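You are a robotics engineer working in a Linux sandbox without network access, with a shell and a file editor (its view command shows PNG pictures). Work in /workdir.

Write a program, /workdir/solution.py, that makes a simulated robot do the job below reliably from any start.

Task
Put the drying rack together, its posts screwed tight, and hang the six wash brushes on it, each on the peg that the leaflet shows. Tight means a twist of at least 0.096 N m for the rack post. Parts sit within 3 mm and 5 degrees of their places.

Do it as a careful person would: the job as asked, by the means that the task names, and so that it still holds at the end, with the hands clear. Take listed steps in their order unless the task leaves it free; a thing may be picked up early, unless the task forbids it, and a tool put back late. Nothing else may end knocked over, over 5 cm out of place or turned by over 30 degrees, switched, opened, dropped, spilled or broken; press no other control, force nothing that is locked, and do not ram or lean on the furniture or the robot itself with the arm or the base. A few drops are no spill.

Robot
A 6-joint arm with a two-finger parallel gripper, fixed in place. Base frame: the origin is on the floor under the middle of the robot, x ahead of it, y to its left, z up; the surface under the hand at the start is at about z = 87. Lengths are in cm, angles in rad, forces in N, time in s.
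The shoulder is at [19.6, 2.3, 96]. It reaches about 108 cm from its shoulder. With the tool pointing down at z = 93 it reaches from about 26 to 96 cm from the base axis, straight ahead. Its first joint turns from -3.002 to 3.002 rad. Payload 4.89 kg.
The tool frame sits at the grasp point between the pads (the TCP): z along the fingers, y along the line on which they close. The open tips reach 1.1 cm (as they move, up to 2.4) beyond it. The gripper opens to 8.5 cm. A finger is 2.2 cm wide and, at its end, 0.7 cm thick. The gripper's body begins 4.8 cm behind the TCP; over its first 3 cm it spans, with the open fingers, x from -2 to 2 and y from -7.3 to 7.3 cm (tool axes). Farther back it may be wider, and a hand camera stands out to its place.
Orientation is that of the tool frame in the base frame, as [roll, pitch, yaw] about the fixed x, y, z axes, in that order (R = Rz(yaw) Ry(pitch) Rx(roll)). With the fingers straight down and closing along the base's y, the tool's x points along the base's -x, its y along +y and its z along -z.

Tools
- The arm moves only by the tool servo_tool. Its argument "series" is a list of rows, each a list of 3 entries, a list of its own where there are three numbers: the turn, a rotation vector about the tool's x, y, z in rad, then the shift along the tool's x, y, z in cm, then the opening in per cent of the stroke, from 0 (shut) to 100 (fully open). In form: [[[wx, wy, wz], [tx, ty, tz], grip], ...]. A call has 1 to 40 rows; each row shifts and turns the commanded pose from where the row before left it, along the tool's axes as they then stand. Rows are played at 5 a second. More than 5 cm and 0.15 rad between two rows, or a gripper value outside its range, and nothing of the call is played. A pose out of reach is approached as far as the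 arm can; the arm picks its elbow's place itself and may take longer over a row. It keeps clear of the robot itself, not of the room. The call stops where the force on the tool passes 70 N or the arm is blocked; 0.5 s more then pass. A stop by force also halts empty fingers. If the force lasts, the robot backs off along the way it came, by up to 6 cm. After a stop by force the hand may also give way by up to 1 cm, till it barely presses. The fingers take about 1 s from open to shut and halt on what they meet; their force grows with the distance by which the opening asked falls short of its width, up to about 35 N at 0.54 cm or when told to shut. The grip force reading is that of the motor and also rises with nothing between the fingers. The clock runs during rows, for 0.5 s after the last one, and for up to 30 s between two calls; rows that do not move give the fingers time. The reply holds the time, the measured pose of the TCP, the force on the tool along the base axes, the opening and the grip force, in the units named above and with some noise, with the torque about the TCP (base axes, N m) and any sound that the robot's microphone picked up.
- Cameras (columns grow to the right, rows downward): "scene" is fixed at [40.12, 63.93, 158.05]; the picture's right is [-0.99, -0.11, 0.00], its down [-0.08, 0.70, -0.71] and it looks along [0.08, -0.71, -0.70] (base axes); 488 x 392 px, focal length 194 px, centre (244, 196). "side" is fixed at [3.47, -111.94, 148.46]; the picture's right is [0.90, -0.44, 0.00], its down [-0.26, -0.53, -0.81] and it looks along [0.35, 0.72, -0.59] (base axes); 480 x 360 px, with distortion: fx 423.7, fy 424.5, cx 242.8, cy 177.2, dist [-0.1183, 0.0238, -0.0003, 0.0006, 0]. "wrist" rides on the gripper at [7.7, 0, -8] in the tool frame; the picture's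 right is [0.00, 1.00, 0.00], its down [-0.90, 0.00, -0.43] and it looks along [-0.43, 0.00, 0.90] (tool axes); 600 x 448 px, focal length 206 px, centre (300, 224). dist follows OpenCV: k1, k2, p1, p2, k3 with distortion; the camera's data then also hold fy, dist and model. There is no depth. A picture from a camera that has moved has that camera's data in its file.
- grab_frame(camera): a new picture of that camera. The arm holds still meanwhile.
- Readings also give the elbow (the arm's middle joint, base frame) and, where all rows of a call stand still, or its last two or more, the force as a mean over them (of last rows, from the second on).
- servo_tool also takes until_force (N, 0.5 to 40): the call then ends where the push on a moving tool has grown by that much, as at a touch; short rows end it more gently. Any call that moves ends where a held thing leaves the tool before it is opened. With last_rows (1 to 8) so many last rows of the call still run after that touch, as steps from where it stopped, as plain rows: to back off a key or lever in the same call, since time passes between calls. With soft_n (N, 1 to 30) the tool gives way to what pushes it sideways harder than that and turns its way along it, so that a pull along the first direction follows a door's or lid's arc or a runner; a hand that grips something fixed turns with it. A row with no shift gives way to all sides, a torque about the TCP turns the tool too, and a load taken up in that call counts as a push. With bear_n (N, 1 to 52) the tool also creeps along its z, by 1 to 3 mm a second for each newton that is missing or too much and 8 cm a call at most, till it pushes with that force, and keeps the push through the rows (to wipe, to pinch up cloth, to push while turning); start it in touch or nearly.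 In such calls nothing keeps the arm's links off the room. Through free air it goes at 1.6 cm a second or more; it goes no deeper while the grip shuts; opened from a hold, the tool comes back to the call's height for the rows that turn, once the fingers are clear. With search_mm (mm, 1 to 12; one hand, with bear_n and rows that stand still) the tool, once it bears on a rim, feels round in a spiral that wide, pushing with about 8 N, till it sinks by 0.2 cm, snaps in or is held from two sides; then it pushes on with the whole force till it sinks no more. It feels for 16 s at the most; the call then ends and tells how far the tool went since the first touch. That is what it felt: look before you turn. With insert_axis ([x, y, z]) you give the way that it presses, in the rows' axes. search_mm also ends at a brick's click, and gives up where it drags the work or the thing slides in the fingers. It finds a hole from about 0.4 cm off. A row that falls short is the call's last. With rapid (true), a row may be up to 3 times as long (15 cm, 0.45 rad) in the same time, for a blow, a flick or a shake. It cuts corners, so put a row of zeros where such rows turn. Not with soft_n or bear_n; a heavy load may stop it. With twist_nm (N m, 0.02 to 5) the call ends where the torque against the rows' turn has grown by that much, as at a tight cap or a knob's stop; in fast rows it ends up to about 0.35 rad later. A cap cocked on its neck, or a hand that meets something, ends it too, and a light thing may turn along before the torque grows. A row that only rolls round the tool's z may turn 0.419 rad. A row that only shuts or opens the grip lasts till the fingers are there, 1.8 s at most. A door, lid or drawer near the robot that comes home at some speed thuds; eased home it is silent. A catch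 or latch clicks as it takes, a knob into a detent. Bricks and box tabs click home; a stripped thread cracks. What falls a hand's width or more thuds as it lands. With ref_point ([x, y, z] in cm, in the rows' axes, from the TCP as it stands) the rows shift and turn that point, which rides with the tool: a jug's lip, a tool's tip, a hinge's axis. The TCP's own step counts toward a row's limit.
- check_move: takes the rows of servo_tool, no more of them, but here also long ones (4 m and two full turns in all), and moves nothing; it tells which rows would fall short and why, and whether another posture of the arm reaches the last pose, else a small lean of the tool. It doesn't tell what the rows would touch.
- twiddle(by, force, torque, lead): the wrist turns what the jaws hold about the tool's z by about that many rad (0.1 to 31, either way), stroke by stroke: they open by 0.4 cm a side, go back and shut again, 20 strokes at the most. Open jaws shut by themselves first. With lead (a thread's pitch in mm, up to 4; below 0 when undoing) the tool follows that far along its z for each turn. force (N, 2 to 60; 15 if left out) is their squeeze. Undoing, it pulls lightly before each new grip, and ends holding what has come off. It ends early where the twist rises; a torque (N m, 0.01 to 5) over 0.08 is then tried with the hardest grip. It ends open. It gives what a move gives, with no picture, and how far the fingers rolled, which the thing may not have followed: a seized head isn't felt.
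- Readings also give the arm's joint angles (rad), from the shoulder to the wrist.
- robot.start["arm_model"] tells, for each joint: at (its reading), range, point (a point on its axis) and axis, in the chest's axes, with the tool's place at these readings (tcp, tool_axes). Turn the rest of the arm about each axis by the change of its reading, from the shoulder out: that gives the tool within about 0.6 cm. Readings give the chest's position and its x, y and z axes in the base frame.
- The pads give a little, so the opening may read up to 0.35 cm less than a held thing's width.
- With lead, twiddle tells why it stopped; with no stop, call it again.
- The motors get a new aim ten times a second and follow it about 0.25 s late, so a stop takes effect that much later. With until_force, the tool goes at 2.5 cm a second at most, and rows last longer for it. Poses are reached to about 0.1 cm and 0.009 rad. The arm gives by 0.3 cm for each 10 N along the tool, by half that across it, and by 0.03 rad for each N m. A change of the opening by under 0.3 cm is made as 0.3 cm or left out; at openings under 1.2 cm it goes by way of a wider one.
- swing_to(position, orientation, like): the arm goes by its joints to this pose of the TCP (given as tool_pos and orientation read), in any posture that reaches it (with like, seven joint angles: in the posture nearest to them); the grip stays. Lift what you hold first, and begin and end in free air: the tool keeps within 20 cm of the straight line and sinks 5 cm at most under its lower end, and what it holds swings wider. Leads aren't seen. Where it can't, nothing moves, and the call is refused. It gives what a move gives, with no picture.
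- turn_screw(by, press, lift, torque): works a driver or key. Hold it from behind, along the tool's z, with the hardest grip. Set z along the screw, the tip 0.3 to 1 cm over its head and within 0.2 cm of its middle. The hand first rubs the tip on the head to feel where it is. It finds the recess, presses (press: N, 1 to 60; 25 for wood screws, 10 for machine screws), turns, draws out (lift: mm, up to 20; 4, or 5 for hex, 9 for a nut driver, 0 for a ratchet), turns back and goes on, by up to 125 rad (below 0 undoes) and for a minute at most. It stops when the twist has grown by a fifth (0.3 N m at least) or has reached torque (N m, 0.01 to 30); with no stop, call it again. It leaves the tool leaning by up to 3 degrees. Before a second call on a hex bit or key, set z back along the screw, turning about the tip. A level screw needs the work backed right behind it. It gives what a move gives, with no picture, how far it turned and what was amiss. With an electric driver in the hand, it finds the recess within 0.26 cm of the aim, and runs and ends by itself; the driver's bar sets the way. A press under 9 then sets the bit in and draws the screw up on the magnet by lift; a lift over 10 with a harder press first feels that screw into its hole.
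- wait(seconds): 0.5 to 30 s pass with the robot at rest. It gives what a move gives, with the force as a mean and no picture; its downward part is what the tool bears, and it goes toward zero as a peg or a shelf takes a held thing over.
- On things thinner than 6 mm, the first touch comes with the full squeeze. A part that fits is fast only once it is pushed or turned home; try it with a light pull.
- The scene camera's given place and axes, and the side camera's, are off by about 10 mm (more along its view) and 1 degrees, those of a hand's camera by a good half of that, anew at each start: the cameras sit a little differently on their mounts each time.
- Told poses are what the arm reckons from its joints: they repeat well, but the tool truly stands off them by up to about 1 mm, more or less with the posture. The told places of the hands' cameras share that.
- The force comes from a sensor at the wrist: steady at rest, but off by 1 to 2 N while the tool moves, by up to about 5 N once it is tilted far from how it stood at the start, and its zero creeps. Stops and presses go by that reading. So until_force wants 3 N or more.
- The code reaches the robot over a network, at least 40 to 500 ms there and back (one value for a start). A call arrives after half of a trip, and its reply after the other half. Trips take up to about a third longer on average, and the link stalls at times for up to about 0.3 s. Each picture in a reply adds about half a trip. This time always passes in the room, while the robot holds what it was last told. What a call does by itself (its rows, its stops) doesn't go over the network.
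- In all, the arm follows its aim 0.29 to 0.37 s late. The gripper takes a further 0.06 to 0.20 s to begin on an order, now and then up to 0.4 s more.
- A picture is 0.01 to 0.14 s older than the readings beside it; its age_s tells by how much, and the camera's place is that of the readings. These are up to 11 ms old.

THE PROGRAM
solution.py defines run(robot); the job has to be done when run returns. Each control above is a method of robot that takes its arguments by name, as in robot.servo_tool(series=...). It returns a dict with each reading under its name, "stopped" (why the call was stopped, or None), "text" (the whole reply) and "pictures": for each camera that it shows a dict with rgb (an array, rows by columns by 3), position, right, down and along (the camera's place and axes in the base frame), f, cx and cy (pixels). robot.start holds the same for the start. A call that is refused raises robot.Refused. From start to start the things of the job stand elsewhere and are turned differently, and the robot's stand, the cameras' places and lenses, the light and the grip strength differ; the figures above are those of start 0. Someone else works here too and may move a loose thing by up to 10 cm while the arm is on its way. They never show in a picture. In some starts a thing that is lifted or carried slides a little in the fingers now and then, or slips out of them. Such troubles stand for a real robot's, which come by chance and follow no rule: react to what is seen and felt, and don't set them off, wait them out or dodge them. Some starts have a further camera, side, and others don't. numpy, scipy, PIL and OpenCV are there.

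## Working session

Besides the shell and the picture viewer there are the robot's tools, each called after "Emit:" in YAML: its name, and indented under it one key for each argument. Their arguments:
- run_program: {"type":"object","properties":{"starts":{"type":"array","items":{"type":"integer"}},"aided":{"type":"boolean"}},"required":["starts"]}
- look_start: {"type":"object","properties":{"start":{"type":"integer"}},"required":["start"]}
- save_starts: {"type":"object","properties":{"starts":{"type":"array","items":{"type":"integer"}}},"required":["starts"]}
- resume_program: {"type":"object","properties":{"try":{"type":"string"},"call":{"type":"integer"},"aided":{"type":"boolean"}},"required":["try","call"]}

Start 0 reads:
time: 0.0
tool_pos: [25.68, -35.31, 121.04]
orientation: [-3.142, 0.0, 3.142]
contact_force: [0.0, 0.0, 0.0]
ft_torque: [0.0, 0.0, 0.0]
grip_width: 8.53
finger_force: 0.0
joint angles: [-1.4, -0.243, 0.0, 1.609, 1.367, 1.571, -1.4]
elbow: [4.91, 10.2, 137.29]
chest position: [-0.0, 0.02, 95.99]
chest axes: [[1.0, 0.0, 0.0], [0.0, 1.0, 0.0], [0.0, 0.0, 1.0]]
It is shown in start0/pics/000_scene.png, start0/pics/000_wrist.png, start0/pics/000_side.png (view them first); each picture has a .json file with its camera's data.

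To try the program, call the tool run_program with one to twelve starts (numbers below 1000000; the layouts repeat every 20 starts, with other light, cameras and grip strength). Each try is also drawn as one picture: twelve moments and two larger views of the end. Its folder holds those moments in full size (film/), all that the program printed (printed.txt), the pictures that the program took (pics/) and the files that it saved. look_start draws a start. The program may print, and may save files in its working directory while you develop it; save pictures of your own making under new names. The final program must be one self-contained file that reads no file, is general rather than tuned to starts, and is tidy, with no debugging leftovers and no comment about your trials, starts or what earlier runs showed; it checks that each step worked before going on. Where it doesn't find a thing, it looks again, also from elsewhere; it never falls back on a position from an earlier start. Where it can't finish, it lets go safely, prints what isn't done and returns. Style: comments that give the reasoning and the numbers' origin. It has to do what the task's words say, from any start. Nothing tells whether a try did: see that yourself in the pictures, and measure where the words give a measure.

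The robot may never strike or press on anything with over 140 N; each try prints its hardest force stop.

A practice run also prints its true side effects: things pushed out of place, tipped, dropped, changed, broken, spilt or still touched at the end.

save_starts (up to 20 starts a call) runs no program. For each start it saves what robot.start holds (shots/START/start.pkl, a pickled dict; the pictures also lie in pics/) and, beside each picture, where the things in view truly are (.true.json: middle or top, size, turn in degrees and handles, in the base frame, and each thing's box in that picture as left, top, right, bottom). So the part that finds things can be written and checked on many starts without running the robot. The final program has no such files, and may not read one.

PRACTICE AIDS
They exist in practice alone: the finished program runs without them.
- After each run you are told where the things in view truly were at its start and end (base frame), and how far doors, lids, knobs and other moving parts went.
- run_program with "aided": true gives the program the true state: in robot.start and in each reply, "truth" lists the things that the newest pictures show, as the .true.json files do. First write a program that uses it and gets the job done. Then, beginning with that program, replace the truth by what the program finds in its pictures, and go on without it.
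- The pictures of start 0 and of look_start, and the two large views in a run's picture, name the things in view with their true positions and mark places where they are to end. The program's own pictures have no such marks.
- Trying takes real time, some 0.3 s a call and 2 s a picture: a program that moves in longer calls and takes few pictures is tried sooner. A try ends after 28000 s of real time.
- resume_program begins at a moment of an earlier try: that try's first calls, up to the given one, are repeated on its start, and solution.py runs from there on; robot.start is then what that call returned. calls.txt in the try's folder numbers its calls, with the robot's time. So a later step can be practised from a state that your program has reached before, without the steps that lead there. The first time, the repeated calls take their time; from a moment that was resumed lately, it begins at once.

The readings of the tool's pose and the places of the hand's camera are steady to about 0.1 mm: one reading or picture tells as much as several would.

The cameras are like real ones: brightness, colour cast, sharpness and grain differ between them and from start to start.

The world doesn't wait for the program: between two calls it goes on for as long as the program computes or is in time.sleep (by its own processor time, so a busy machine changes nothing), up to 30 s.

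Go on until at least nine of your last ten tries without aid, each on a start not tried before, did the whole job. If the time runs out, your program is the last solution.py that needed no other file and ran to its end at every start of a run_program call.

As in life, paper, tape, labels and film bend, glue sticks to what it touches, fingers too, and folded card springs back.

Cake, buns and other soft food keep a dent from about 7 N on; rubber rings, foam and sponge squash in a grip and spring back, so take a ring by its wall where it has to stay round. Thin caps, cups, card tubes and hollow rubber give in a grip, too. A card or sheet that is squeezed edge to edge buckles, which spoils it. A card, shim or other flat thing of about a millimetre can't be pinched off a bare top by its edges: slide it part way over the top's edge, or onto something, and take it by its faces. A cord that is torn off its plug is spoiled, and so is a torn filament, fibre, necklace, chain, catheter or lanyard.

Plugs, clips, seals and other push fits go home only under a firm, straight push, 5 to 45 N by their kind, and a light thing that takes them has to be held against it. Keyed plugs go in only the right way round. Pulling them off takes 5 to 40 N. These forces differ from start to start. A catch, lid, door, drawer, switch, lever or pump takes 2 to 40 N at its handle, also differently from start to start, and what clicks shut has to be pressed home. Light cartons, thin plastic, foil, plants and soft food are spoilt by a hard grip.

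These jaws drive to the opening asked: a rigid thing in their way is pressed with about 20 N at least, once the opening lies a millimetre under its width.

```bash
cd /workdir; ls -laR . | head -60; for f in start0/pics/*.json; do echo $f; cat $f; echo; done; nproc; free -g; python3 -c "import cv2, scipy, numpy; print(cv2.__version__, scipy.__version__, numpy.__version__)"
```

```text
.:
total 16
drwxr-xr-x  4 agent agent 4096 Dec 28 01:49 .
drwxr-xr-x 22 root  root  4096 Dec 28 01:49 ..
drwxr-xr-x  2 agent agent 4096 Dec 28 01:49 pics
drwxr-xr-x  3 agent agent 4096 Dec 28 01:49 start0

./pics:
total 8
drwxr-xr-x 2 agent agent 4096 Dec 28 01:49 .
drwxr-xr-x 4 agent agent 4096 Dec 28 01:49 ..

./start0:
total 12
drwxr-xr-x 3 agent agent 4096 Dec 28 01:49 .
drwxr-xr-x 4 agent agent 4096 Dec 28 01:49 ..
drwxr-xr-x 2 agent agent 4096 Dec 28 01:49 pics

./start0/pics:
total 964
drwxr-xr-x 2 agent agent   4096 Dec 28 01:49 .
drwxr-xr-x 3 agent agent   4096 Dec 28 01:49 ..
-rw-r--r-- 1 agent agent    196 Jan  1  1970 000_scene.json
-rw-r--r-- 1 agent agent 296662 Jan  1  1970 000_scene.png
-rw-r--r-- 1 agent agent    276 Jan  1  1970 000_side.json
-rw-r--r-- 1 agent agent 284805 Jan  1  1970 000_side.png
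-rw-r--r-- 1 agent agent    194 Jan  1  1970 000_wrist.json
-rw-r--r-- 1 agent agent 379217 Jan  1  1970 000_wrist.png
start0/pics/000_scene.json
{"position": [40.12, 63.93, 158.05], "right": [-0.9941, -0.1087, 0.0], "down": [-0.076, 0.6956, -0.7144], "along": [0.0776, -0.7102, -0.6997], "f": 193.5, "cx": 244.0, "cy": 196.0, "age_s": 0.029}
start0/pics/000_side.json
{"position": [3.47, -111.94, 148.46], "right": [0.8991, -0.4377, 0.0], "down": [-0.2591, -0.5321, -0.8061], "along": [0.3528, 0.7247, -0.5918], "f": 423.7, "cx": 242.8, "cy": 177.2, "fy": 424.5, "dist": [-0.1183, 0.0238, -0.0003, 0.0006, 0], "model": "radial", "age_s": 0.029}
start0/pics/000_wrist.json
{"position": [17.99, -35.24, 129.02], "right": [-0.0003, 1.0, 0.0002], "down": [0.9029, 0.0003, 0.4299], "along": [0.4299, 0.0004, -0.9029], "f": 206.4, "cx": 300.0, "cy": 224.0, "age_s": 0.039}
2
               total        used        free      shared  buff/cache   available
Mem:               3           0           3           0           0           3
Swap:              0           0           0
4.12.0 1.16.1 2.3.5
```

View /workdir/start0/pics/000_scene.png

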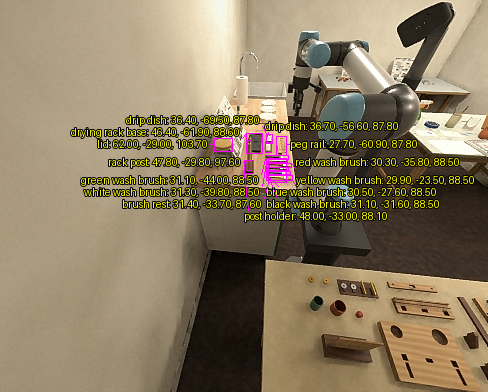

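View /workdir/start0/pics/000_wrist.png

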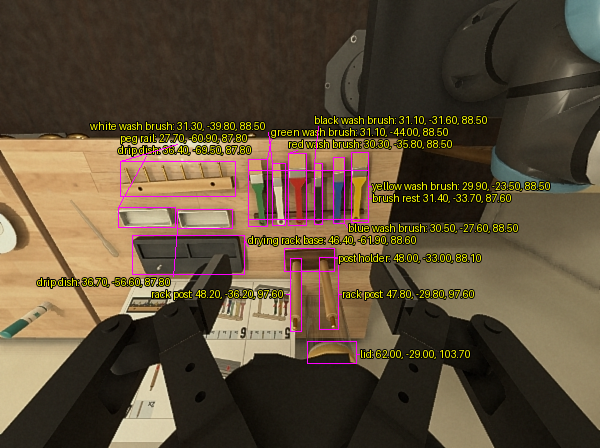

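View /workdir/start0/pics/000_side.png

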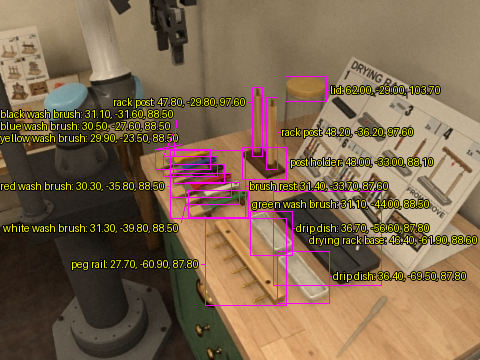

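Emit:
save_starts:
  starts: [0,1,2,3,4,5,6,7,8,9,10,11,12,13,14,15,16,17,18,19]

```text
shots/0: start.pkl, pics/000_scene.true.json, pics/000_wrist.true.json, pics/000_side.true.json
shots/1: start.pkl, pics/000_scene.true.json, pics/000_wrist.true.json, pics/000_side.true.json
shots/2: start.pkl, pics/000_scene.true.json, pics/000_wrist.true.json, pics/000_side.true.json
shots/3: start.pkl, pics/000_scene.true.json, pics/000_wrist.true.json, pics/000_side.true.json
shots/4: start.pkl, pics/000_scene.true.json, pics/000_wrist.true.json, pics/000_side.true.json
shots/5: start.pkl, pics/000_scene.true.json, pics/000_wrist.true.json, pics/000_side.true.json
shots/6: start.pkl, pics/000_scene.true.json, pics/000_wrist.true.json, pics/000_side.true.json
shots/7: start.pkl, pics/000_scene.true.json, pics/000_wrist.true.json, pics/000_side.true.json
shots/8: start.pkl, pics/000_scene.true.json, pics/000_wrist.true.json, pics/000_side.true.json
shots/9: start.pkl, pics/000_scene.true.json, pics/000_wrist.true.json, pics/000_side.true.json
shots/10: start.pkl, pics/000_scene.true.json, pics/000_wrist.true.json, pics/000_side.true.json
shots/11: start.pkl, pics/000_scene.true.json, pics/000_wrist.true.json, pics/000_side.true.json
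shots/12: start.pkl, pics/000_scene.true.json, pics/000_wrist.true.json, pics/000_side.true.json
shots/13: start.pkl, pics/000_scene.true.json, pics/000_wrist.true.json, pics/000_side.true.json
shots/14: start.pkl, pics/000_scene.true.json, pics/000_wrist.true.json, pics/000_side.true.json
shots/15: start.pkl, pics/000_scene.true.json, pics/000_wrist.true.json, pics/000_side.true.json
shots/16: start.pkl, pics/000_scene.true.json, pics/000_wrist.true.json, pics/000_side.true.json
shots/17: start.pkl, pics/000_scene.true.json, pics/000_wrist.true.json, pics/000_side.true.json
shots/18: start.pkl, pics/000_scene.true.json, pics/000_wrist.true.json, pics/000_side.true.json
shots/19: start.pkl, pics/000_scene.true.json, pics/000_wrist.true.json, pics/000_side.true.json
```

Emit:
look_start:
  start: 1

```text
time: 0.0
tool_pos: [47.5, -22.84, 111.77]
orientation: [-3.14, 0.0, -3.141]
contact_force: [0.0, 0.0, 0.0]
ft_torque: [0.0, 0.0, 0.0]
grip_width: 8.52
finger_force: 0.0
joint angles: [-0.789, -0.087, 0.0, 1.717, 1.632, 1.573, -0.789]
elbow: [3.91, 3.1, 138.31]
chest position: [0.01, -0.0, 95.99]
chest axes: [[1.0, -0.0004, 0.0], [0.0004, 1.0, 0.0], [0.0, 0.0, 1.0]]
pictures: runs/002_start1/pics/000_scene.png, runs/002_start1/pics/000_wrist.png, runs/002_start1/pics/000_side.png
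```

```bash
cd /workdir; ls -R shots/0 runs; cat shots/0/pics/000_wrist.true.json; python3 -c "
import pickle
d=pickle.load(open('shots/0/start.pkl','rb'))
for k,v in d.items():
    if k!='pictures': print(k,v)
for k,v in d['pictures'].items(): print(k,{a:(b if a!='rgb' else b.shape) for a,b in v.items()})
"
```

```text
runs:
002_start1

runs/002_start1:
pics

runs/002_start1/pics:
000_scene.json
000_scene.png
000_side.json
000_side.png
000_wrist.json
000_wrist.png

shots/0:
pics
start.pkl

shots/0/pics:
000_scene.json
000_scene.png
000_scene.true.json
000_side.json
000_side.png
000_side.true.json
000_wrist.json
000_wrist.png
000_wrist.true.json
{"time_s": 0.0, "things": [{"name": "drying rack base", "centre": [46.4, -61.9, 88.6], "size": [24.4, 9.8, 3.2], "yaw": -89.0, "tilt": 0, "foot_top_z": [87.0, 90.2], "box": [132, 235, 244, 274]}, {"name": "drip dish", "centre": [36.7, -56.6, 87.8], "size": [11.0, 4.0, 1.7], "yaw": -89.0, "tilt": 0, "foot_top_z": [87.0, 88.7], "box": [177, 209, 232, 228]}, {"name": "drip dish", "centre": [36.4, -69.5, 87.8], "size": [11.0, 4.0, 1.7], "yaw": -88.0, "tilt": 0, "foot_top_z": [87.0, 88.7], "box": [118, 207, 175, 227]}, {"name": "peg rail", "centre": [27.7, -60.9, 87.8], "size": [23.0, 5.5, 1.6], "yaw": -86.0, "tilt": 0, "foot_top_z": [87.0, 88.6], "box": [120, 161, 235, 196]}, {"name": "red wash brush", "centre": [30.3, -35.8, 88.5], "size": [3.4, 0.7, 15.1], "yaw": -87.0, "tilt": 90, "foot_top_z": [88.2, 88.9], "box": [288, 153, 306, 225]}, {"name": "yellow wash brush", "centre": [29.9, -23.5, 88.5], "size": [3.0, 0.7, 14.7], "yaw": -87.0, "tilt": 90, "foot_top_z": [88.2, 88.9], "box": [351, 152, 368, 222]}, {"name": "green wash brush", "centre": [31.1, -44.0, 88.5], "size": [2.6, 0.7, 14.3], "yaw": -87.0, "tilt": 90, "foot_top_z":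 [88.2, 88.9], "box": [248, 159, 267, 226]}, {"name": "blue wash brush", "centre": [30.5, -27.6, 88.5], "size": [2.2, 0.7, 13.9], "yaw": -87.0, "tilt": 90, "foot_top_z": [88.2, 88.9], "box": [333, 157, 344, 223]}, {"name": "white wash brush", "centre": [31.3, -39.8, 88.5], "size": [1.8, 0.7, 13.5], "yaw": -87.0, "tilt": 90, "foot_top_z": [88.2, 88.9], "box": [272, 163, 285, 225]}, {"name": "black wash brush", "centre": [31.1, -31.6, 88.5], "size": [1.8, 0.7, 13.1], "yaw": -87.0, "tilt": 90, "foot_top_z": [88.2, 88.9], "box": [314, 163, 322, 224]}, {"name": "rack post", "centre": [47.8, -29.8, 97.6], "size": [2.0, 2.0, 18.8], "yaw": -86.0, "tilt": 0, "foot_top_z": [88.2, 107.0], "box": [319, 257, 338, 329]}, {"name": "rack post", "centre": [48.2, -36.2, 97.6], "size": [2.0, 2.0, 18.8], "yaw": -86.0, "tilt": 0, "foot_top_z": [88.2, 107.0], "box": [290, 258, 301, 331]}, {"name": "brush rest", "centre": [31.4, -33.7, 87.6], "size": [24.4, 9.5, 1.2], "yaw": -87.0, "tilt": 0, "foot_top_z": [87.0, 88.2], "box": [248, 170, 368, 219]}, {"name": "post holder", "centre": [48.0, -33.0, 88.1], "size": [12.0, 5.6, 2.3], "yaw": -86.0, "tilt": 0, "foot_top_z": [87.0, 89.3], "box": [284, 248, 334, 271]}, {"name": "lid", "centre": [62.0, -29.0, 103.7], "size": [10.0, 10.0, 2.5], "yaw": -180.0, "tilt": 0, "foot_top_z": [102.4, 105.0], "box": [307, 341, 356, 363]}]}stopped None
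text time: 0.0
tool_pos: [25.68, -35.31, 121.04]
orientation: [-3.142, 0.0, 3.142]
contact_force: [0.0, 0.0, 0.0]
ft_torque: [0.0, 0.0, 0.0]
grip_width: 8.53
finger_force: 0.0
joint angles: [-1.4, -0.243, 0.0, 1.609, 1.367, 1.571, -1.4]
elbow: [4.91, 10.2, 137.29]
chest position: [-0.0, 0.02, 95.99]
chest axes: [[1.0, 0.0, 0.0], [0.0, 1.0, 0.0], [0.0, 0.0, 1.0]]
time 0.0
tool_pos [25.68, -35.31, 121.04]
orientation [-3.142, 0.0, 3.142]
contact_force [0.0, 0.0, 0.0]
ft_torque [0.0, 0.0, 0.0]
grip_width 8.53
finger_force 0.0
joint angles [-1.4, -0.243, 0.0, 1.609, 1.367, 1.571, -1.4]
elbow [4.91, 10.2, 137.29]
chest position [-0.0, 0.02, 95.99]
chest axes [[1.0, 0.0, 0.0], [0.0, 1.0, 0.0], [0.0, 0.0, 1.0]]
arm_model {'at': [-1.39975, -0.24295, 0.0, 1.60867, 1.36607, 1.57062, -1.39993], 'range': [[-2.96706, 2.96706], [-1.65806, 1.95477], [0.0, 0.0], [0.03491, 2.86234], [-1.15192, 4.76475], [-2.96706, 2.96706], [-3.05433, 3.05433]], 'point': [[6.0, 0.0, 0.0], [19.6, 2.35, 0.0], [19.6, 2.35, 0.0], [4.95, 10.19, 41.25], [11.48, -27.63, 49.23], [24.0, -25.47, 49.23], [25.7, -35.32, 39.23]], 'axis': [[0.0, 0.0, 1.0], [0.9854, 0.1703, 0.0], [0.0, 0.0, 0.0], [0.9854, 0.1703, 0.0], [-0.9854, -0.1703, 0.0], [-0.1703, 0.9854, -0.0002], [0.0002, -0.0002, -1.0]], 'slides': [False, False, False, False, False, False, False], 'tcp': [25.71, -35.32, 25.03], 'tool_axes': [[-1.0, -0.0003, -0.0002], [-0.0003, 1.0, -0.0002], [0.0002, -0.0002, -1.0]]}
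scene {'position': array([ 40.12,  63.93, 158.05]), 'right': array([-0.9941, -0.1087,  0.    ]), 'down': array([-0.076 ,  0.6956, -0.7144]), 'along': array([ 0.0776, -0.7102, -0.6997]), 'f': 193.5, 'cx': 244.0, 'cy': 196.0, 'age_s': 0.029, 'rgb': (392, 488, 3)}
wrist {'position': array([ 17.99, -35.24, 129.02]), 'right': array([-3.e-04,  1.e+00,  2.e-04]), 'down': array([9.029e-01, 3.000e-04, 4.299e-01]), 'along': array([ 4.299e-01,  4.000e-04, -9.029e-01]), 'f': 206.4, 'cx': 300.0, 'cy': 224.0, 'age_s': 0.039, 'rgb': (448, 600, 3)}
side {'position': array([   3.47, -111.94,  148.46]), 'right': array([ 0.8991, -0.4377,  0.    ]), 'down': array([-0.2591, -0.5321, -0.8061]), 'along': array([ 0.3528,  0.7247, -0.5918]), 'f': 423.7, 'cx': 242.8, 'cy': 177.2, 'fy': 424.5, 'dist': array([-0.1183,  0.0238, -0.0003,  0.0006,  0.    ]), 'model': 'radial', 'age_s': 0.029, 'rgb': (360, 480, 3)}
```

View /workdir/runs/002_start1/pics/000_wrist.png

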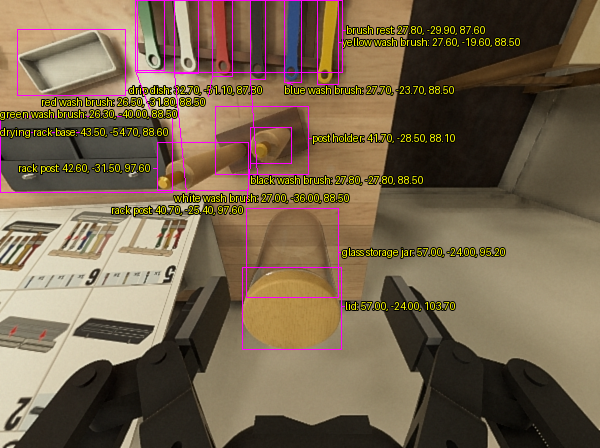

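View /workdir/runs/002_start1/pics/000_side.png

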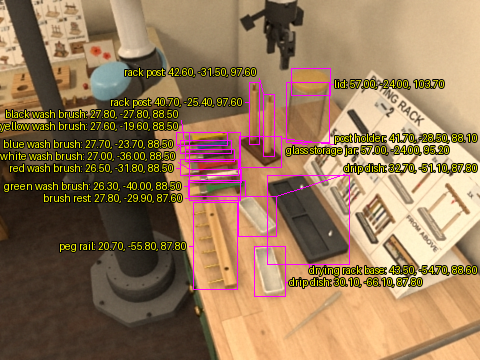

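```bash
cd /workdir; mkdir -p my tools; cat > tools/montage0.py <<'E'
import pickle, numpy as np, cv2, json
for cam,ncol in (('wrist',3),('side',4)):
    ims=[]
    for s in range(20):
        d=pickle.load(open(f'shots/{s}/start.pkl','rb'))
        if cam not in d['pictures']: continue
        im=d['pictures'][cam]['rgb'][:,:,::-1].copy()
        im=cv2.resize(im,(600,448) if cam=='wrist' else (480,360))
        cv2.putText(im,str(s),(5,25),0,1,(0,255,255),2)
        ims.append(im)
    n=ncol*3
    for k in range(0,len(ims),n):
        c=ims[k:k+n]
        while len(c)%ncol: c.append(np.zeros_like(c[0]))
        cv2.imwrite(f'my/m_{cam}_{k//n}.png',np.vstack([np.hstack(c[i:i+ncol]) for i in range(0,len(c),ncol)]))
for s in range(20):
    d=pickle.load(open(f'shots/{s}/start.pkl','rb'))
    th={}
    for cam in d['pictures']:
        for t in json.load(open(f'shots/{s}/pics/000_{cam}.true.json'))['things']:
            th[(t['name'],tuple(t['centre']))]=t
    print(s,d['tool_pos'],d['orientation'],d['chest position'],d['arm_model']['point'][0],{k:(v['rgb'].shape,v['f']) for k,v in d['pictures'].items()})
    print('   ','; '.join(f"{k[0].replace(' wash brush','')} {t['centre']} {t['yaw']:.0f}" for k,t in sorted(th.items())))
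E
python3 tools/montage0.py
```

```text
0 [25.68, -35.31, 121.04] [-3.142, 0.0, 3.142] [-0.0, 0.02, 95.99] [6.0, 0.0, 0.0] {'scene': ((392, 488, 3), 193.5), 'wrist': ((448, 600, 3), 206.4), 'side': ((360, 480, 3), 423.7)}
    black [31.1, -31.6, 88.5] -87; blue [30.5, -27.6, 88.5] -87; brush rest [31.4, -33.7, 87.6] -87; drip dish [36.4, -69.5, 87.8] -88; drip dish [36.7, -56.6, 87.8] -89; drying rack base [46.4, -61.9, 88.6] -89; green [31.1, -44.0, 88.5] -87; lid [62.0, -29.0, 103.7] -180; peg rail [27.7, -60.9, 87.8] -86; post holder [48.0, -33.0, 88.1] -86; rack post [47.8, -29.8, 97.6] -86; rack post [48.2, -36.2, 97.6] -86; red [30.3, -35.8, 88.5] -87; white [31.3, -39.8, 88.5] -87; yellow [29.9, -23.5, 88.5] -87
1 [47.5, -22.84, 111.77] [-3.14, 0.0, -3.141] [0.01, -0.0, 95.99] [6.0, 0.0, 0.0] {'scene': ((392, 488, 3), 210.3), 'wrist': ((448, 600, 3), 206.4), 'side': ((360, 480, 3), 412.7)}
    black [27.8, -27.8, 88.5] -94; blue [27.7, -23.7, 88.5] -94; brush rest [27.8, -29.9, 87.6] -94; drip dish [30.1, -66.1, 87.8] -98; drip dish [32.7, -51.1, 87.8] -77; drying rack base [43.5, -54.7, 88.6] -89; glass storage jar [57.0, -24.0, 95.2] 180; green [26.3, -40.0, 88.5] -94; lid [57.0, -24.0, 103.7] 180; peg rail [20.7, -55.8, 87.8] -94; post holder [41.7, -28.5, 88.1] -73; rack post [40.7, -25.4, 97.6] -73; rack post [42.6, -31.5, 97.6] -73; red [26.5, -31.8, 88.5] -94; white [27.0, -36.0, 88.5] -94; yellow [27.6, -19.6, 88.5] -94
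2 [31.9, -30.48, 117.58] [-3.141, 0.0, -3.141] [0.01, -0.0, 96.03] [6.0, 0.0, 0.0] {'scene': ((392, 488, 3), 203.2), 'wrist': ((448, 600, 3), 206.4), 'side': ((360, 480, 3), 407.1)}
    black [38.1, -34.2, 88.5] -102; blue [38.5, -30.2, 88.5] -102; brush rest [37.8, -36.3, 87.6] -102; drip dish [43.3, -60.8, 87.8] -103; drip dish [44.8, -73.8, 87.8] -92; drying rack base [54.7, -66.8, 88.6] -96; glass storage jar [67.0, -34.0, 95.2] 180; green [34.9, -46.2, 88.5] -102; lid [67.0, -34.0, 103.7] 180; peg rail [32.7, -66.9, 87.8] -89; post holder [53.6, -42.6, 88.1] -117; rack post [52.1, -45.4, 97.6] -117; rack post [55.0, -39.7, 97.6] -117; red [36.2, -38.1, 88.5] -102; white [36.2, -42.2, 88.5] -102; yellow [38.9, -26.1, 88.5] -102
3 [30.12, -37.91, 119.66] [-3.141, 0.0, 3.14] [0.0, -0.01, 96.01] [6.0, 0.0, 0.0] {'scene': ((392, 488, 3), 169.9), 'wrist': ((448, 600, 3), 206.4), 'side': ((360, 480, 3), 438.5)}
    black [33.6, -36.3, 88.5] -89; blue [33.1, -32.2, 88.5] -89; brush rest [33.8, -38.3, 87.6] -89; drip dish [35.7, -74.0, 87.8] -83; drip dish [35.9, -57.8, 87.8] -96; drying rack base [47.2, -70.2, 88.6] -99; glass storage jar [62.0, -34.0, 95.2] 180; green [33.1, -48.6, 88.5] -89; lid [62.0, -34.0, 103.7] 180; peg rail [27.8, -73.6, 87.8] -89; post holder [45.5, -37.5, 88.1] -86; rack post [45.3, -34.4, 97.6] -86; rack post [45.7, -40.7, 97.6] -86; red [32.6, -40.4, 88.5] -89; white [33.4, -44.5, 88.5] -89; yellow [32.7, -28.1, 88.5] -89
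4 [40.91, -38.32, 119.38] [-3.141, 0.0, 3.141] [0.0, 0.0, 95.99] [6.0, 0.0, 0.0] {'scene': ((392, 488, 3), 185.0), 'wrist': ((448, 600, 3), 206.4), 'side': ((360, 480, 3), 417.1)}
    black [33.5, -25.5, 88.5] -80; blue [32.4, -21.5, 88.5] -80; brush rest [34.0, -27.5, 87.6] -80; drip dish [36.5, -64.7, 87.8] -98; drip dish [37.1, -51.6, 87.8] -91; drying rack base [47.4, -58.2, 88.6] -85; glass storage jar [62.0, -24.0, 95.2] -180; green [34.9, -37.7, 88.5] -80; lid [62.0, -24.0, 103.7] -180; peg rail [26.8, -62.0, 87.8] -97; post holder [49.3, -26.8, 88.1] -106; rack post [48.4, -29.9, 97.6] -106; rack post [50.1, -23.7, 97.6] -106; red [33.2, -29.7, 88.5] -80; white [34.6, -33.6, 88.5] -80; yellow [31.3, -17.6, 88.5] -80
5 [5.99, -47.27, 113.98] [3.142, 0.0, 3.141] [-0.01, 0.01, 96.0] [6.0, 0.0, 0.0] {'scene': ((392, 488, 3), 163.5), 'wrist': ((448, 600, 3), 206.4), 'side': ((360, 480, 3), 429.5)}
    black [28.1, -32.7, 88.5] -81; blue [27.1, -28.7, 88.5] -81; brush rest [28.6, -34.7, 87.6] -81; drip dish [31.0, -71.3, 87.8] -89; drip dish [31.4, -56.3, 87.8] -100; drying rack base [43.4, -64.3, 88.6] 80; green [29.4, -45.0, 88.5] -81; peg rail [22.2, -60.9, 87.8] 100; rack post [42.2, -35.2, 97.6] -96; rack post [42.8, -28.8, 97.6] -96; red [27.8, -36.9, 88.5] -81; white [29.2, -40.8, 88.5] -81; yellow [26.1, -24.7, 88.5] -81
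6 [50.51, -24.34, 118.36] [-3.141, 0.002, -3.14] [0.02, 0.01, 96.01] [6.0, 0.0, 0.0] {'scene': ((392, 488, 3), 188.1), 'wrist': ((448, 600, 3), 206.4), 'side': ((360, 480, 3), 410.5)}
    black [36.6, -26.2, 88.5] -95; blue [36.6, -22.1, 88.5] -95; brush rest [36.6, -28.3, 87.6] -95; drip dish [39.8, -49.2, 87.8] -77; drip dish [44.9, -63.1, 87.8] -78; drying rack base [55.6, -58.3, 88.6] -92; glass storage jar [67.0, -24.0, 95.2] -180; green [34.9, -38.4, 88.5] -95; lid [67.0, -24.0, 103.7] -180; peg rail [30.7, -56.9, 87.8] 95; post holder [55.3, -34.5, 88.1] -113; rack post [54.0, -37.4, 97.6] -113; rack post [56.5, -31.5, 97.6] -113; red [35.3, -30.2, 88.5] -95; white [35.7, -34.4, 88.5] -95; yellow [36.6, -18.0, 88.5] -95
7 [45.3, -20.15, 113.26] [-3.14, 0.0, 3.14] [0.01, -0.02, 96.0] [6.0, 0.0, 0.0] {'scene': ((392, 488, 3), 243.6), 'wrist': ((448, 600, 3), 206.4), 'side': ((360, 480, 3), 428.9)}
    black [37.4, -34.9, 88.5] -87; blue [36.9, -30.8, 88.5] -87; brush rest [37.7, -36.9, 87.6] -87; drip dish [36.3, -58.5, 87.8] -92; drip dish [38.9, -76.2, 87.8] -79; drying rack base [49.3, -67.3, 88.6] -91; glass storage jar [62.0, -34.0, 95.2] 180; green [37.4, -47.2, 88.5] -87; lid [62.0, -34.0, 103.7] 180; peg rail [28.8, -64.6, 87.8] -88; post holder [51.3, -37.7, 88.1] -83; rack post [50.9, -34.5, 97.6] -83; rack post [51.7, -40.9, 97.6] -83; red [36.6, -39.0, 88.5] -87; white [37.6, -43.1, 88.5] -87; yellow [36.3, -26.7, 88.5] -87
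8 [59.1, -15.45, 112.28] [-3.141, 0.0, -3.142] [-0.01, 0.0, 96.0] [6.0, 0.0, 0.0] {'scene': ((392, 488, 3), 179.9), 'wrist': ((448, 600, 3), 206.4), 'side': ((360, 480, 3), 386.6)}
    black [34.3, -23.9, 88.5] -87; blue [33.7, -19.8, 88.5] -87; brush rest [34.7, -25.9, 87.6] -87; drip dish [37.2, -60.0, 87.8] -60; drip dish [38.0, -46.0, 87.8] -81; drying rack base [49.8, -53.7, 88.6] -91; glass storage jar [62.0, -24.0, 95.2] -180; green [34.5, -36.2, 88.5] -87; lid [62.0, -24.0, 103.7] -180; peg rail [26.8, -54.3, 87.8] -85; post holder [47.4, -29.1, 88.1] -79; rack post [46.8, -26.0, 97.6] -79; rack post [48.0, -32.2, 97.6] -79; red [33.6, -28.1, 88.5] -87; white [34.6, -32.1, 88.5] -87; yellow [33.1, -15.8, 88.5] -87
9 [43.03, -25.69, 113.55] [-3.142, 0.0, -3.141] [-0.0, 0.0, 96.0] [6.0, 0.0, 0.0] {'scene': ((392, 488, 3), 215.9), 'wrist': ((448, 600, 3), 206.4), 'side': ((360, 480, 3), 409.3)}
    black [46.5, -27.7, 88.5] -134; blue [49.1, -24.5, 88.5] -134; brush rest [45.3, -29.4, 87.6] -134; drip dish [24.7, -56.1, 87.8] -126; drip dish [34.9, -47.2, 87.8] -117; drying rack base [35.3, -63.2, 88.6] -134; glass storage jar [69.3, -46.7, 95.2] 135; green [37.6, -36.2, 88.5] -134; lid [69.3, -46.7, 103.7] 135; peg rail [21.4, -45.6, 87.8] -125; post holder [50.3, -47.7, 88.1] -105; rack post [49.4, -50.8, 97.6] -105; rack post [51.1, -44.6, 97.6] -105; red [43.0, -30.0, 88.5] -134; white [40.7, -33.5, 88.5] -134; yellow [51.6, -21.3, 88.5] -134
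10 [46.14, -18.0, 111.5] [3.142, 0.0, -3.141] [0.02, 0.0, 96.0] [6.0, 0.0, 0.0] {'scene': ((392, 488, 3), 246.1), 'wrist': ((448, 600, 3), 206.4), 'side': ((360, 480, 3), 361.6)}
    black [63.9, 5.5, 88.5] -88; blue [63.4, 9.6, 88.5] -88; brush rest [64.2, 3.5, 87.6] -88; drip dish [65.8, -17.3, 87.8] -89; drip dish [66.3, -36.5, 87.8] 86; drying rack base [78.5, -29.7, 88.6] -92; green [63.7, -6.8, 88.5] -88; peg rail [57.9, -29.9, 87.8] -85; rack post [76.9, 0.1, 97.6] -122; rack post [80.2, 5.5, 97.6] -122; red [63.0, 1.4, 88.5] -88; white [64.0, -2.7, 88.5] -88; yellow [62.8, 13.7, 88.5] -88
11 [53.86, -15.66, 112.11] [-3.142, 0.002, 3.14] [-0.0, -0.0, 96.0] [6.0, 0.0, 0.0] {'scene': ((392, 488, 3), 204.3), 'wrist': ((448, 600, 3), 206.4), 'side': ((360, 480, 3), 379.5)}Traceback (most recent call last):
  File "/workdir/tools/montage0.py", line 23, in <module>
    print('   ','; '.join(f"{k[0].replace(' wash brush','')} {t['centre']} {t['yaw']:.0f}" for k,t in sorted(th.items())))
                ~~~~~~~~~^^^^^^^^^^^^^^^^^^^^^^^^^^^^^^^^^^^^^^^^^^^^^^^^^^^^^^^^^^^^^^^^^^^^^^^^^^^^^^^^^^^^^^^^^^^^^^^^
  File "/workdir/tools/montage0.py", line 23, in <genexpr>
    print('   ','; '.join(f"{k[0].replace(' wash brush','')} {t['centre']} {t['yaw']:.0f}" for k,t in sorted(th.items())))
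                                                                            ~^^^^^^^
KeyError: 'yaw'
```

```bash
cd /workdir; sed -i "s/{t\['yaw'\]:.0f}/{t.get('yaw')}/; s/t\['centre'\]/t.get('centre',t.get('top',()))/g" tools/montage0.py; python3 tools/montage0.py | tail -18
```

```text
11 [53.86, -15.66, 112.11] [-3.142, 0.002, 3.14] [-0.0, -0.0, 96.0] [6.0, 0.0, 0.0] {'scene': ((392, 488, 3), 204.3), 'wrist': ((448, 600, 3), 206.4), 'side': ((360, 480, 3), 379.5)}
    art cupboard drawer [72.7, -20.0, 73.9] None; black [61.1, 5.1, 88.5] -84.0; blue [60.3, 9.1, 88.5] -84.0; brush rest [61.5, 3.1, 87.6] -84.0; drip dish [67.6, -36.4, 87.8] -90.0; drip dish [67.7, -20.5, 87.8] -87.0; dropper [70.0, -48.0, 87.7] -160.0; drying rack base [78.8, -24.4, 88.6] 97.0; green [61.7, -7.2, 88.5] -84.0; peg rail [57.9, -25.9, 87.8] -100.0; post holder [76.1, 0.1, 88.1] -94.0; rack post [75.9, -3.1, 97.6] -94.0; rack post [76.3, 3.3, 97.6] -94.0; red [60.5, 0.9, 88.5] -84.0; white [61.7, -3.1, 88.5] -84.0; yellow [59.5, 13.2, 88.5] -84.0
12 [33.39, -45.02, 118.88] [3.142, 0.002, -3.14] [-0.01, -0.0, 96.0] [6.0, 0.0, 0.0] {'scene': ((392, 488, 3), 189.5), 'wrist': ((448, 600, 3), 206.4), 'side': ((360, 480, 3), 420.5)}
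    black [50.1, -33.3, 88.5] -127.0; blue [52.2, -29.7, 88.5] -127.0; brush rest [49.0, -35.0, 87.6] -127.0; drip dish [24.1, -65.8, 87.8] -129.0; drip dish [36.2, -53.5, 87.8] 28.0; drying rack base [38.0, -68.4, 88.6] -137.0; glass storage jar [69.3, -53.7, 95.2] 135.0; green [42.2, -42.7, 88.5] -127.0; lid [69.3, -53.7, 103.7] 135.0; peg rail [24.3, -48.7, 87.8] 56.0; post holder [55.6, -49.0, 88.1] -109.0; rack post [54.6, -52.0, 97.6] -109.0; rack post [56.7, -46.0, 97.6] -109.0; red [46.8, -35.9, 88.5] -127.0; white [45.0, -39.7, 88.5] -127.0; yellow [54.4, -26.2, 88.5] -127.0
13 [-0.78, -51.62, 114.81] [-3.14, -0.002, 3.14] [-0.0, -0.0, 96.0] [6.0, 0.0, 0.0] {'scene': ((392, 488, 3), 163.5), 'wrist': ((448, 600, 3), 206.4), 'side': ((360, 480, 3), 438.5)}
    black [34.8, -23.1, 88.5] -91.0; blue [34.5, -19.0, 88.5] -91.0; drip dish [37.1, -49.8, 87.8] -111.0; drip dish [37.9, -64.9, 87.8] -86.0; drying rack base [47.7, -51.3, 88.6] -91.0; green [33.9, -35.4, 88.5] -91.0; peg rail [26.9, -55.7, 87.8] 81.0; rack post [48.8, -25.0, 97.6] -86.0; rack post [49.3, -31.4, 97.6] -86.0; red [33.7, -27.1, 88.5] -91.0; white [34.4, -31.3, 88.5] -91.0; yellow [34.3, -14.9, 88.5] -91.0
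14 [-5.0, -55.8, 121.63] [3.141, 0.0, 3.14] [-0.0, 0.01, 95.99] [6.0, 0.0, 0.0] {'scene': ((392, 488, 3), 199.1), 'wrist': ((448, 600, 3), 206.4), 'side': ((360, 480, 3), 435.6)}
    black [33.2, -31.4, 88.5] -100.0; blue [33.5, -27.3, 88.5] -100.0; drip dish [35.8, -55.7, 87.8] -91.0; drip dish [37.2, -68.4, 87.8] -90.0; drying rack base [47.5, -65.2, 88.6] -85.0; green [30.4, -43.4, 88.5] -100.0; peg rail [28.0, -63.4, 87.8] -91.0; rack post [45.0, -43.5, 97.6] -90.0; rack post [45.0, -37.1, 97.6] -90.0; red [31.5, -35.2, 88.5] -100.0; white [31.5, -39.4, 88.5] -100.0; yellow [33.9, -23.2, 88.5] -100.0
15 [-9.12, -77.05, 113.69] [3.14, 0.0, -3.14] [0.01, -0.01, 96.0] [6.0, 0.0, 0.0] {'scene': ((392, 488, 3), 163.5), 'wrist': ((448, 600, 3), 206.4), 'side': ((360, 480, 3), 426.2)}
    black [25.7, -28.8, 88.5] -90.0; blue [25.3, -24.7, 88.5] -90.0; drip dish [29.1, -56.2, 87.8] -92.0; drip dish [31.8, -69.3, 87.8] -86.0; drying rack base [43.4, -63.8, 88.6] -77.0; green [25.1, -41.1, 88.5] -90.0; peg rail [21.6, -60.4, 87.8] -92.0; rack post [42.6, -36.9, 97.6] -61.0; rack post [45.7, -42.6, 97.6] -61.0; red [24.7, -32.9, 88.5] -90.0; white [25.5, -37.0, 88.5] -90.0; yellow [24.9, -20.6, 88.5] -90.0
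16 [29.29, -47.8, 114.18] [3.14, 0.0, 3.142] [-0.01, -0.0, 95.99] [6.0, 0.0, 0.0] {'scene': ((392, 488, 3), 208.2), 'wrist': ((448, 600, 3), 206.4), 'side': ((360, 480, 3), 411.2)}
    black [42.4, -34.8, 88.5] -94.0; blue [42.2, -30.7, 88.5] -94.0; brush rest [42.4, -36.8, 87.6] -94.0; drip dish [47.4, -56.9, 87.8] -102.0; drip dish [47.6, -73.2, 87.8] -80.0; drying rack base [58.7, -69.8, 88.6] 98.0; green [41.0, -47.0, 88.5] -94.0; peg rail [37.7, -69.2, 87.8] -81.0; post holder [55.9, -44.9, 88.1] -95.0; rack post [55.6, -48.1, 97.6] -95.0; rack post [56.2, -41.7, 97.6] -95.0; red [41.1, -38.8, 88.5] -94.0; white [41.6, -42.9, 88.5] -94.0; yellow [42.1, -26.5, 88.5] -94.0
17 [49.47, -26.33, 118.77] [-3.141, 0.0, -3.14] [-0.01, -0.02, 96.01] [6.0, 0.0, 0.0] {'scene': ((392, 488, 3), 196.5), 'wrist': ((448, 600, 3), 206.4), 'side': ((360, 480, 3), 387.4)}
    black [42.3, -34.3, 88.5] -133.0; blue [44.8, -31.0, 88.5] -133.0; brush rest [41.1, -36.0, 87.6] -133.0; drip dish [14.3, -63.9, 87.8] -136.0; drip dish [27.0, -51.7, 87.8] -129.0; drying rack base [27.0, -67.8, 88.6] -144.0; glass storage jar [62.2, -53.7, 95.2] 135.0; green [33.5, -43.0, 88.5] -133.0; lid [62.2, -53.7, 103.7] 135.0; peg rail [15.1, -50.1, 87.8] -140.0; post holder [46.2, -49.3, 88.1] -122.0; rack post [44.5, -52.0, 97.6] -122.0; rack post [47.9, -46.6, 97.6] -122.0; red [38.8, -36.7, 88.5] -133.0; white [36.6, -40.2, 88.5] -133.0; yellow [47.3, -27.8, 88.5] -133.0
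18 [22.92, -48.44, 121.0] [-3.141, 0.0, 3.14] [0.01, 0.01, 95.99] [6.0, 0.0, 0.0] {'scene': ((392, 488, 3), 206.2), 'wrist': ((448, 600, 3), 206.4), 'side': ((360, 480, 3), 417.0)}
    black [36.5, -26.0, 88.5] -92.0; blue [36.2, -21.9, 88.5] -92.0; brush rest [36.6, -28.1, 87.6] -92.0; drip dish [37.4, -63.7, 87.8] -90.0; drip dish [39.2, -50.5, 87.8] -91.0; drying rack base [48.4, -58.5, 88.6] -87.0; green [35.5, -38.3, 88.5] -92.0; peg rail [27.1, -54.9, 87.8] -76.0; rack post [48.9, -34.3, 97.6] -106.0; rack post [50.6, -28.2, 97.6] -106.0; red [35.4, -30.1, 88.5] -92.0; white [36.0, -34.2, 88.5] -92.0; yellow [36.0, -17.8, 88.5] -92.0
19 [29.09, -40.85, 114.3] [-3.141, 0.0, -3.142] [0.02, 0.0, 96.0] [6.0, 0.0, 0.0] {'scene': ((392, 488, 3), 207.1), 'wrist': ((448, 600, 3), 206.4), 'side': ((360, 480, 3), 427.0)}
    black [33.8, -32.6, 88.5] -84.0; blue [32.9, -28.5, 88.5] -84.0; brush rest [34.2, -34.6, 87.6] -84.0; drip dish [36.0, -68.5, 87.8] -63.0; drip dish [37.7, -54.5, 87.8] -62.0; drying rack base [50.1, -58.6, 88.6] 91.0; glass storage jar [62.0, -29.0, 95.2] -180.0; green [34.6, -44.8, 88.5] -84.0; lid [62.0, -29.0, 103.7] -180.0; peg rail [26.5, -64.5, 87.8] -92.0; post holder [47.8, -32.9, 88.1] -99.0; rack post [47.4, -36.1, 97.6] -99.0; rack post [48.3, -29.7, 97.6] -99.0; red [33.2, -36.7, 88.5] -84.0; white [34.5, -40.7, 88.5] -84.0; yellow [32.1, -24.5, 88.5] -84.0
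```

View /workdir/my/m_side_0.png

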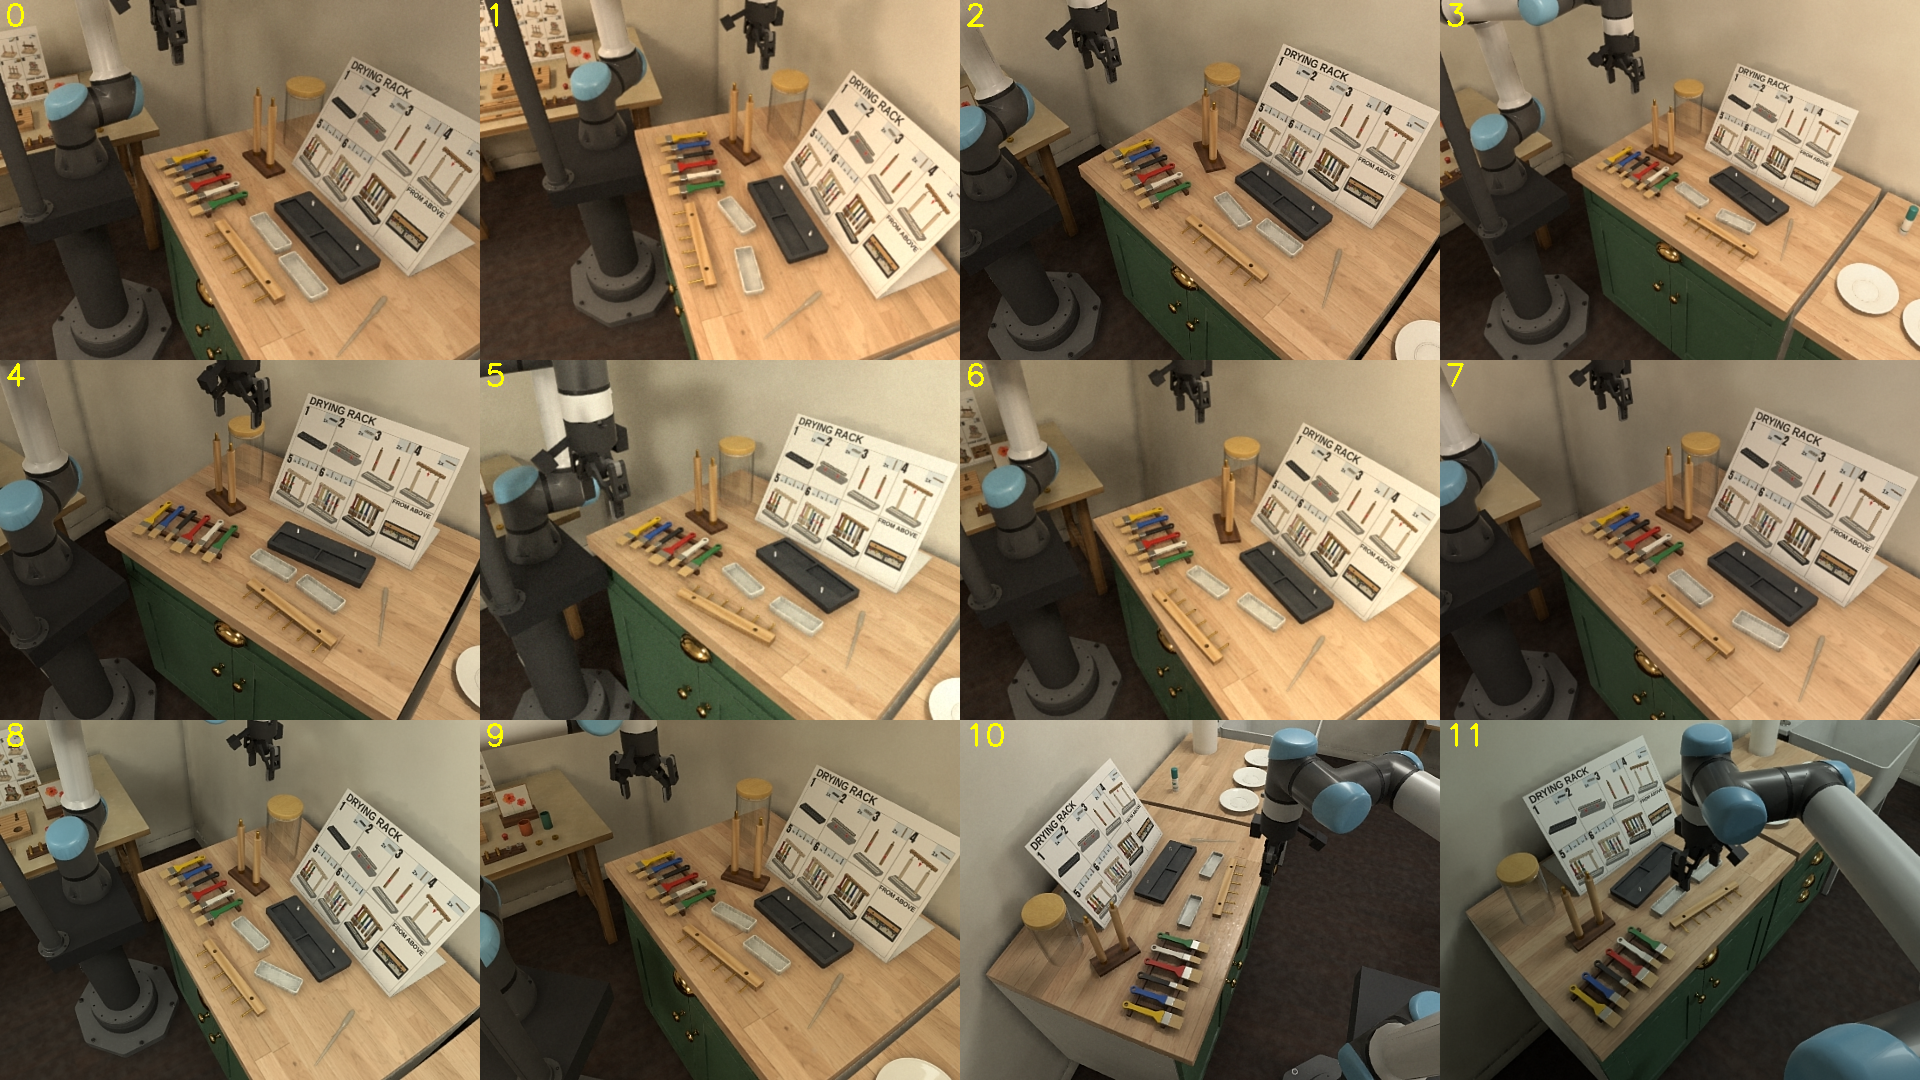

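View /workdir/my/m_side_1.png

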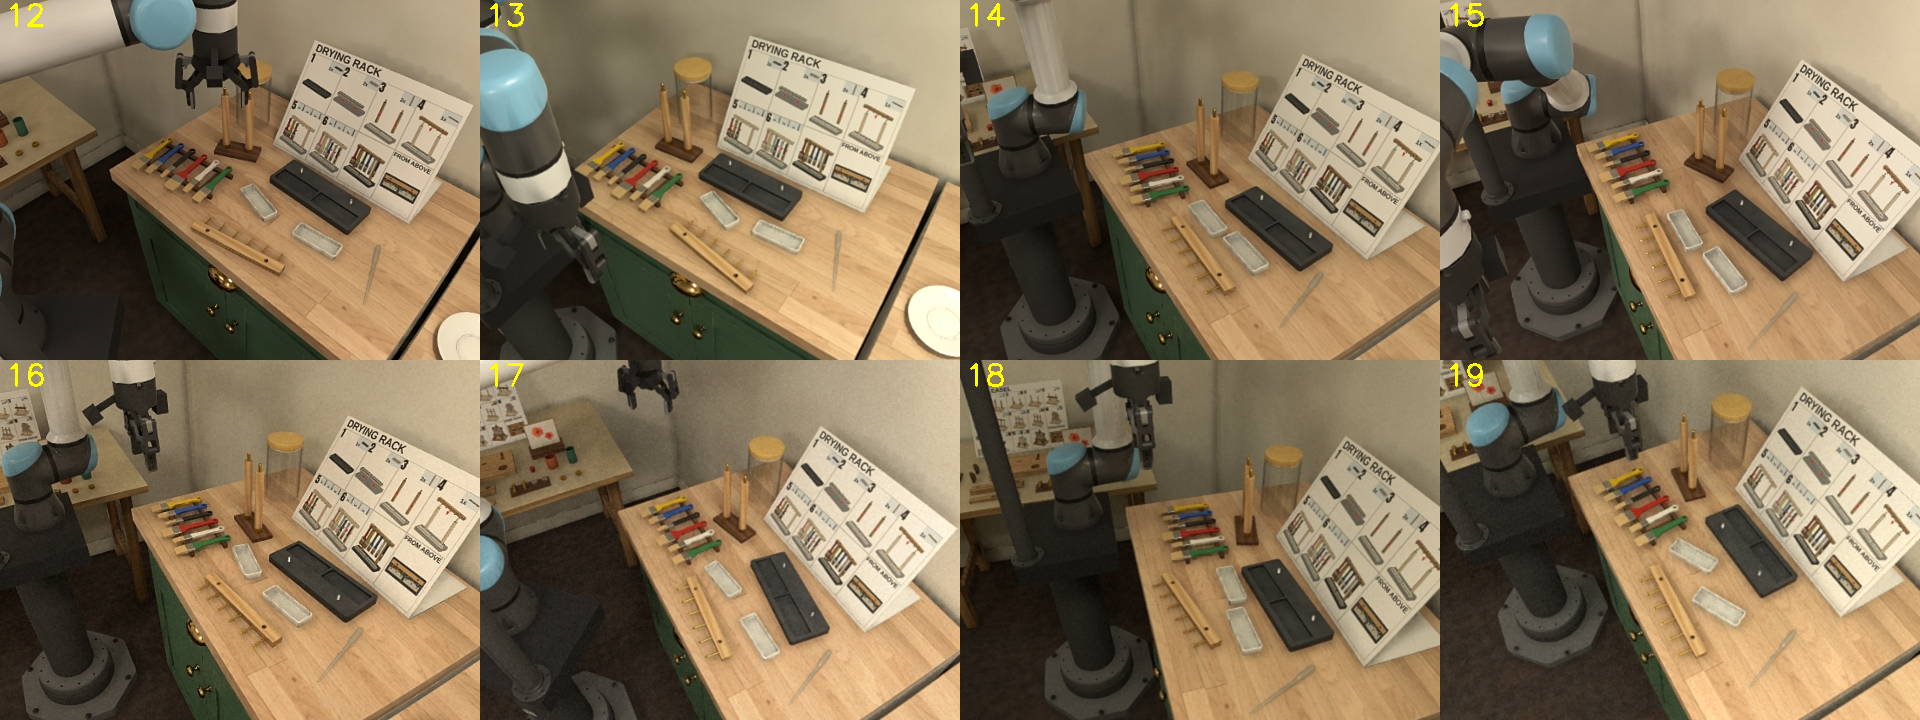

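```bash
cd /workdir; cat > tools/z.py <<'E'
import pickle, numpy as np, cv2, json
ims=[]
for s in (0,5,16,19,11,6):
    d=pickle.load(open(f'shots/{s}/start.pkl','rb'))
    th=json.load(open(f'shots/{s}/pics/000_side.true.json'))['things']
    b=[t for t in th if t['name']=='drying rack base'][0]['box']
    cx,cy=(b[0]+b[2])//2,(b[1]+b[3])//2
    im=d['pictures']['side']['rgb'][:,:,::-1]
    im=cv2.copyMakeBorder(im,100,100,100,100,0)
    c=cv2.resize(im[cy+100-70:cy+100+70,cx+100-90:cx+100+70],None,fx=4,fy=4,interpolation=cv2.INTER_CUBIC)
    cv2.putText(c,str(s),(5,25),0,1,(0,255,255),2)
    ims.append(c)
cv2.imwrite('my/z.png',np.vstack([np.hstack(ims[:3]),np.hstack(ims[3:])]))
E
python3 tools/z.py
```

```text
(no output)
```

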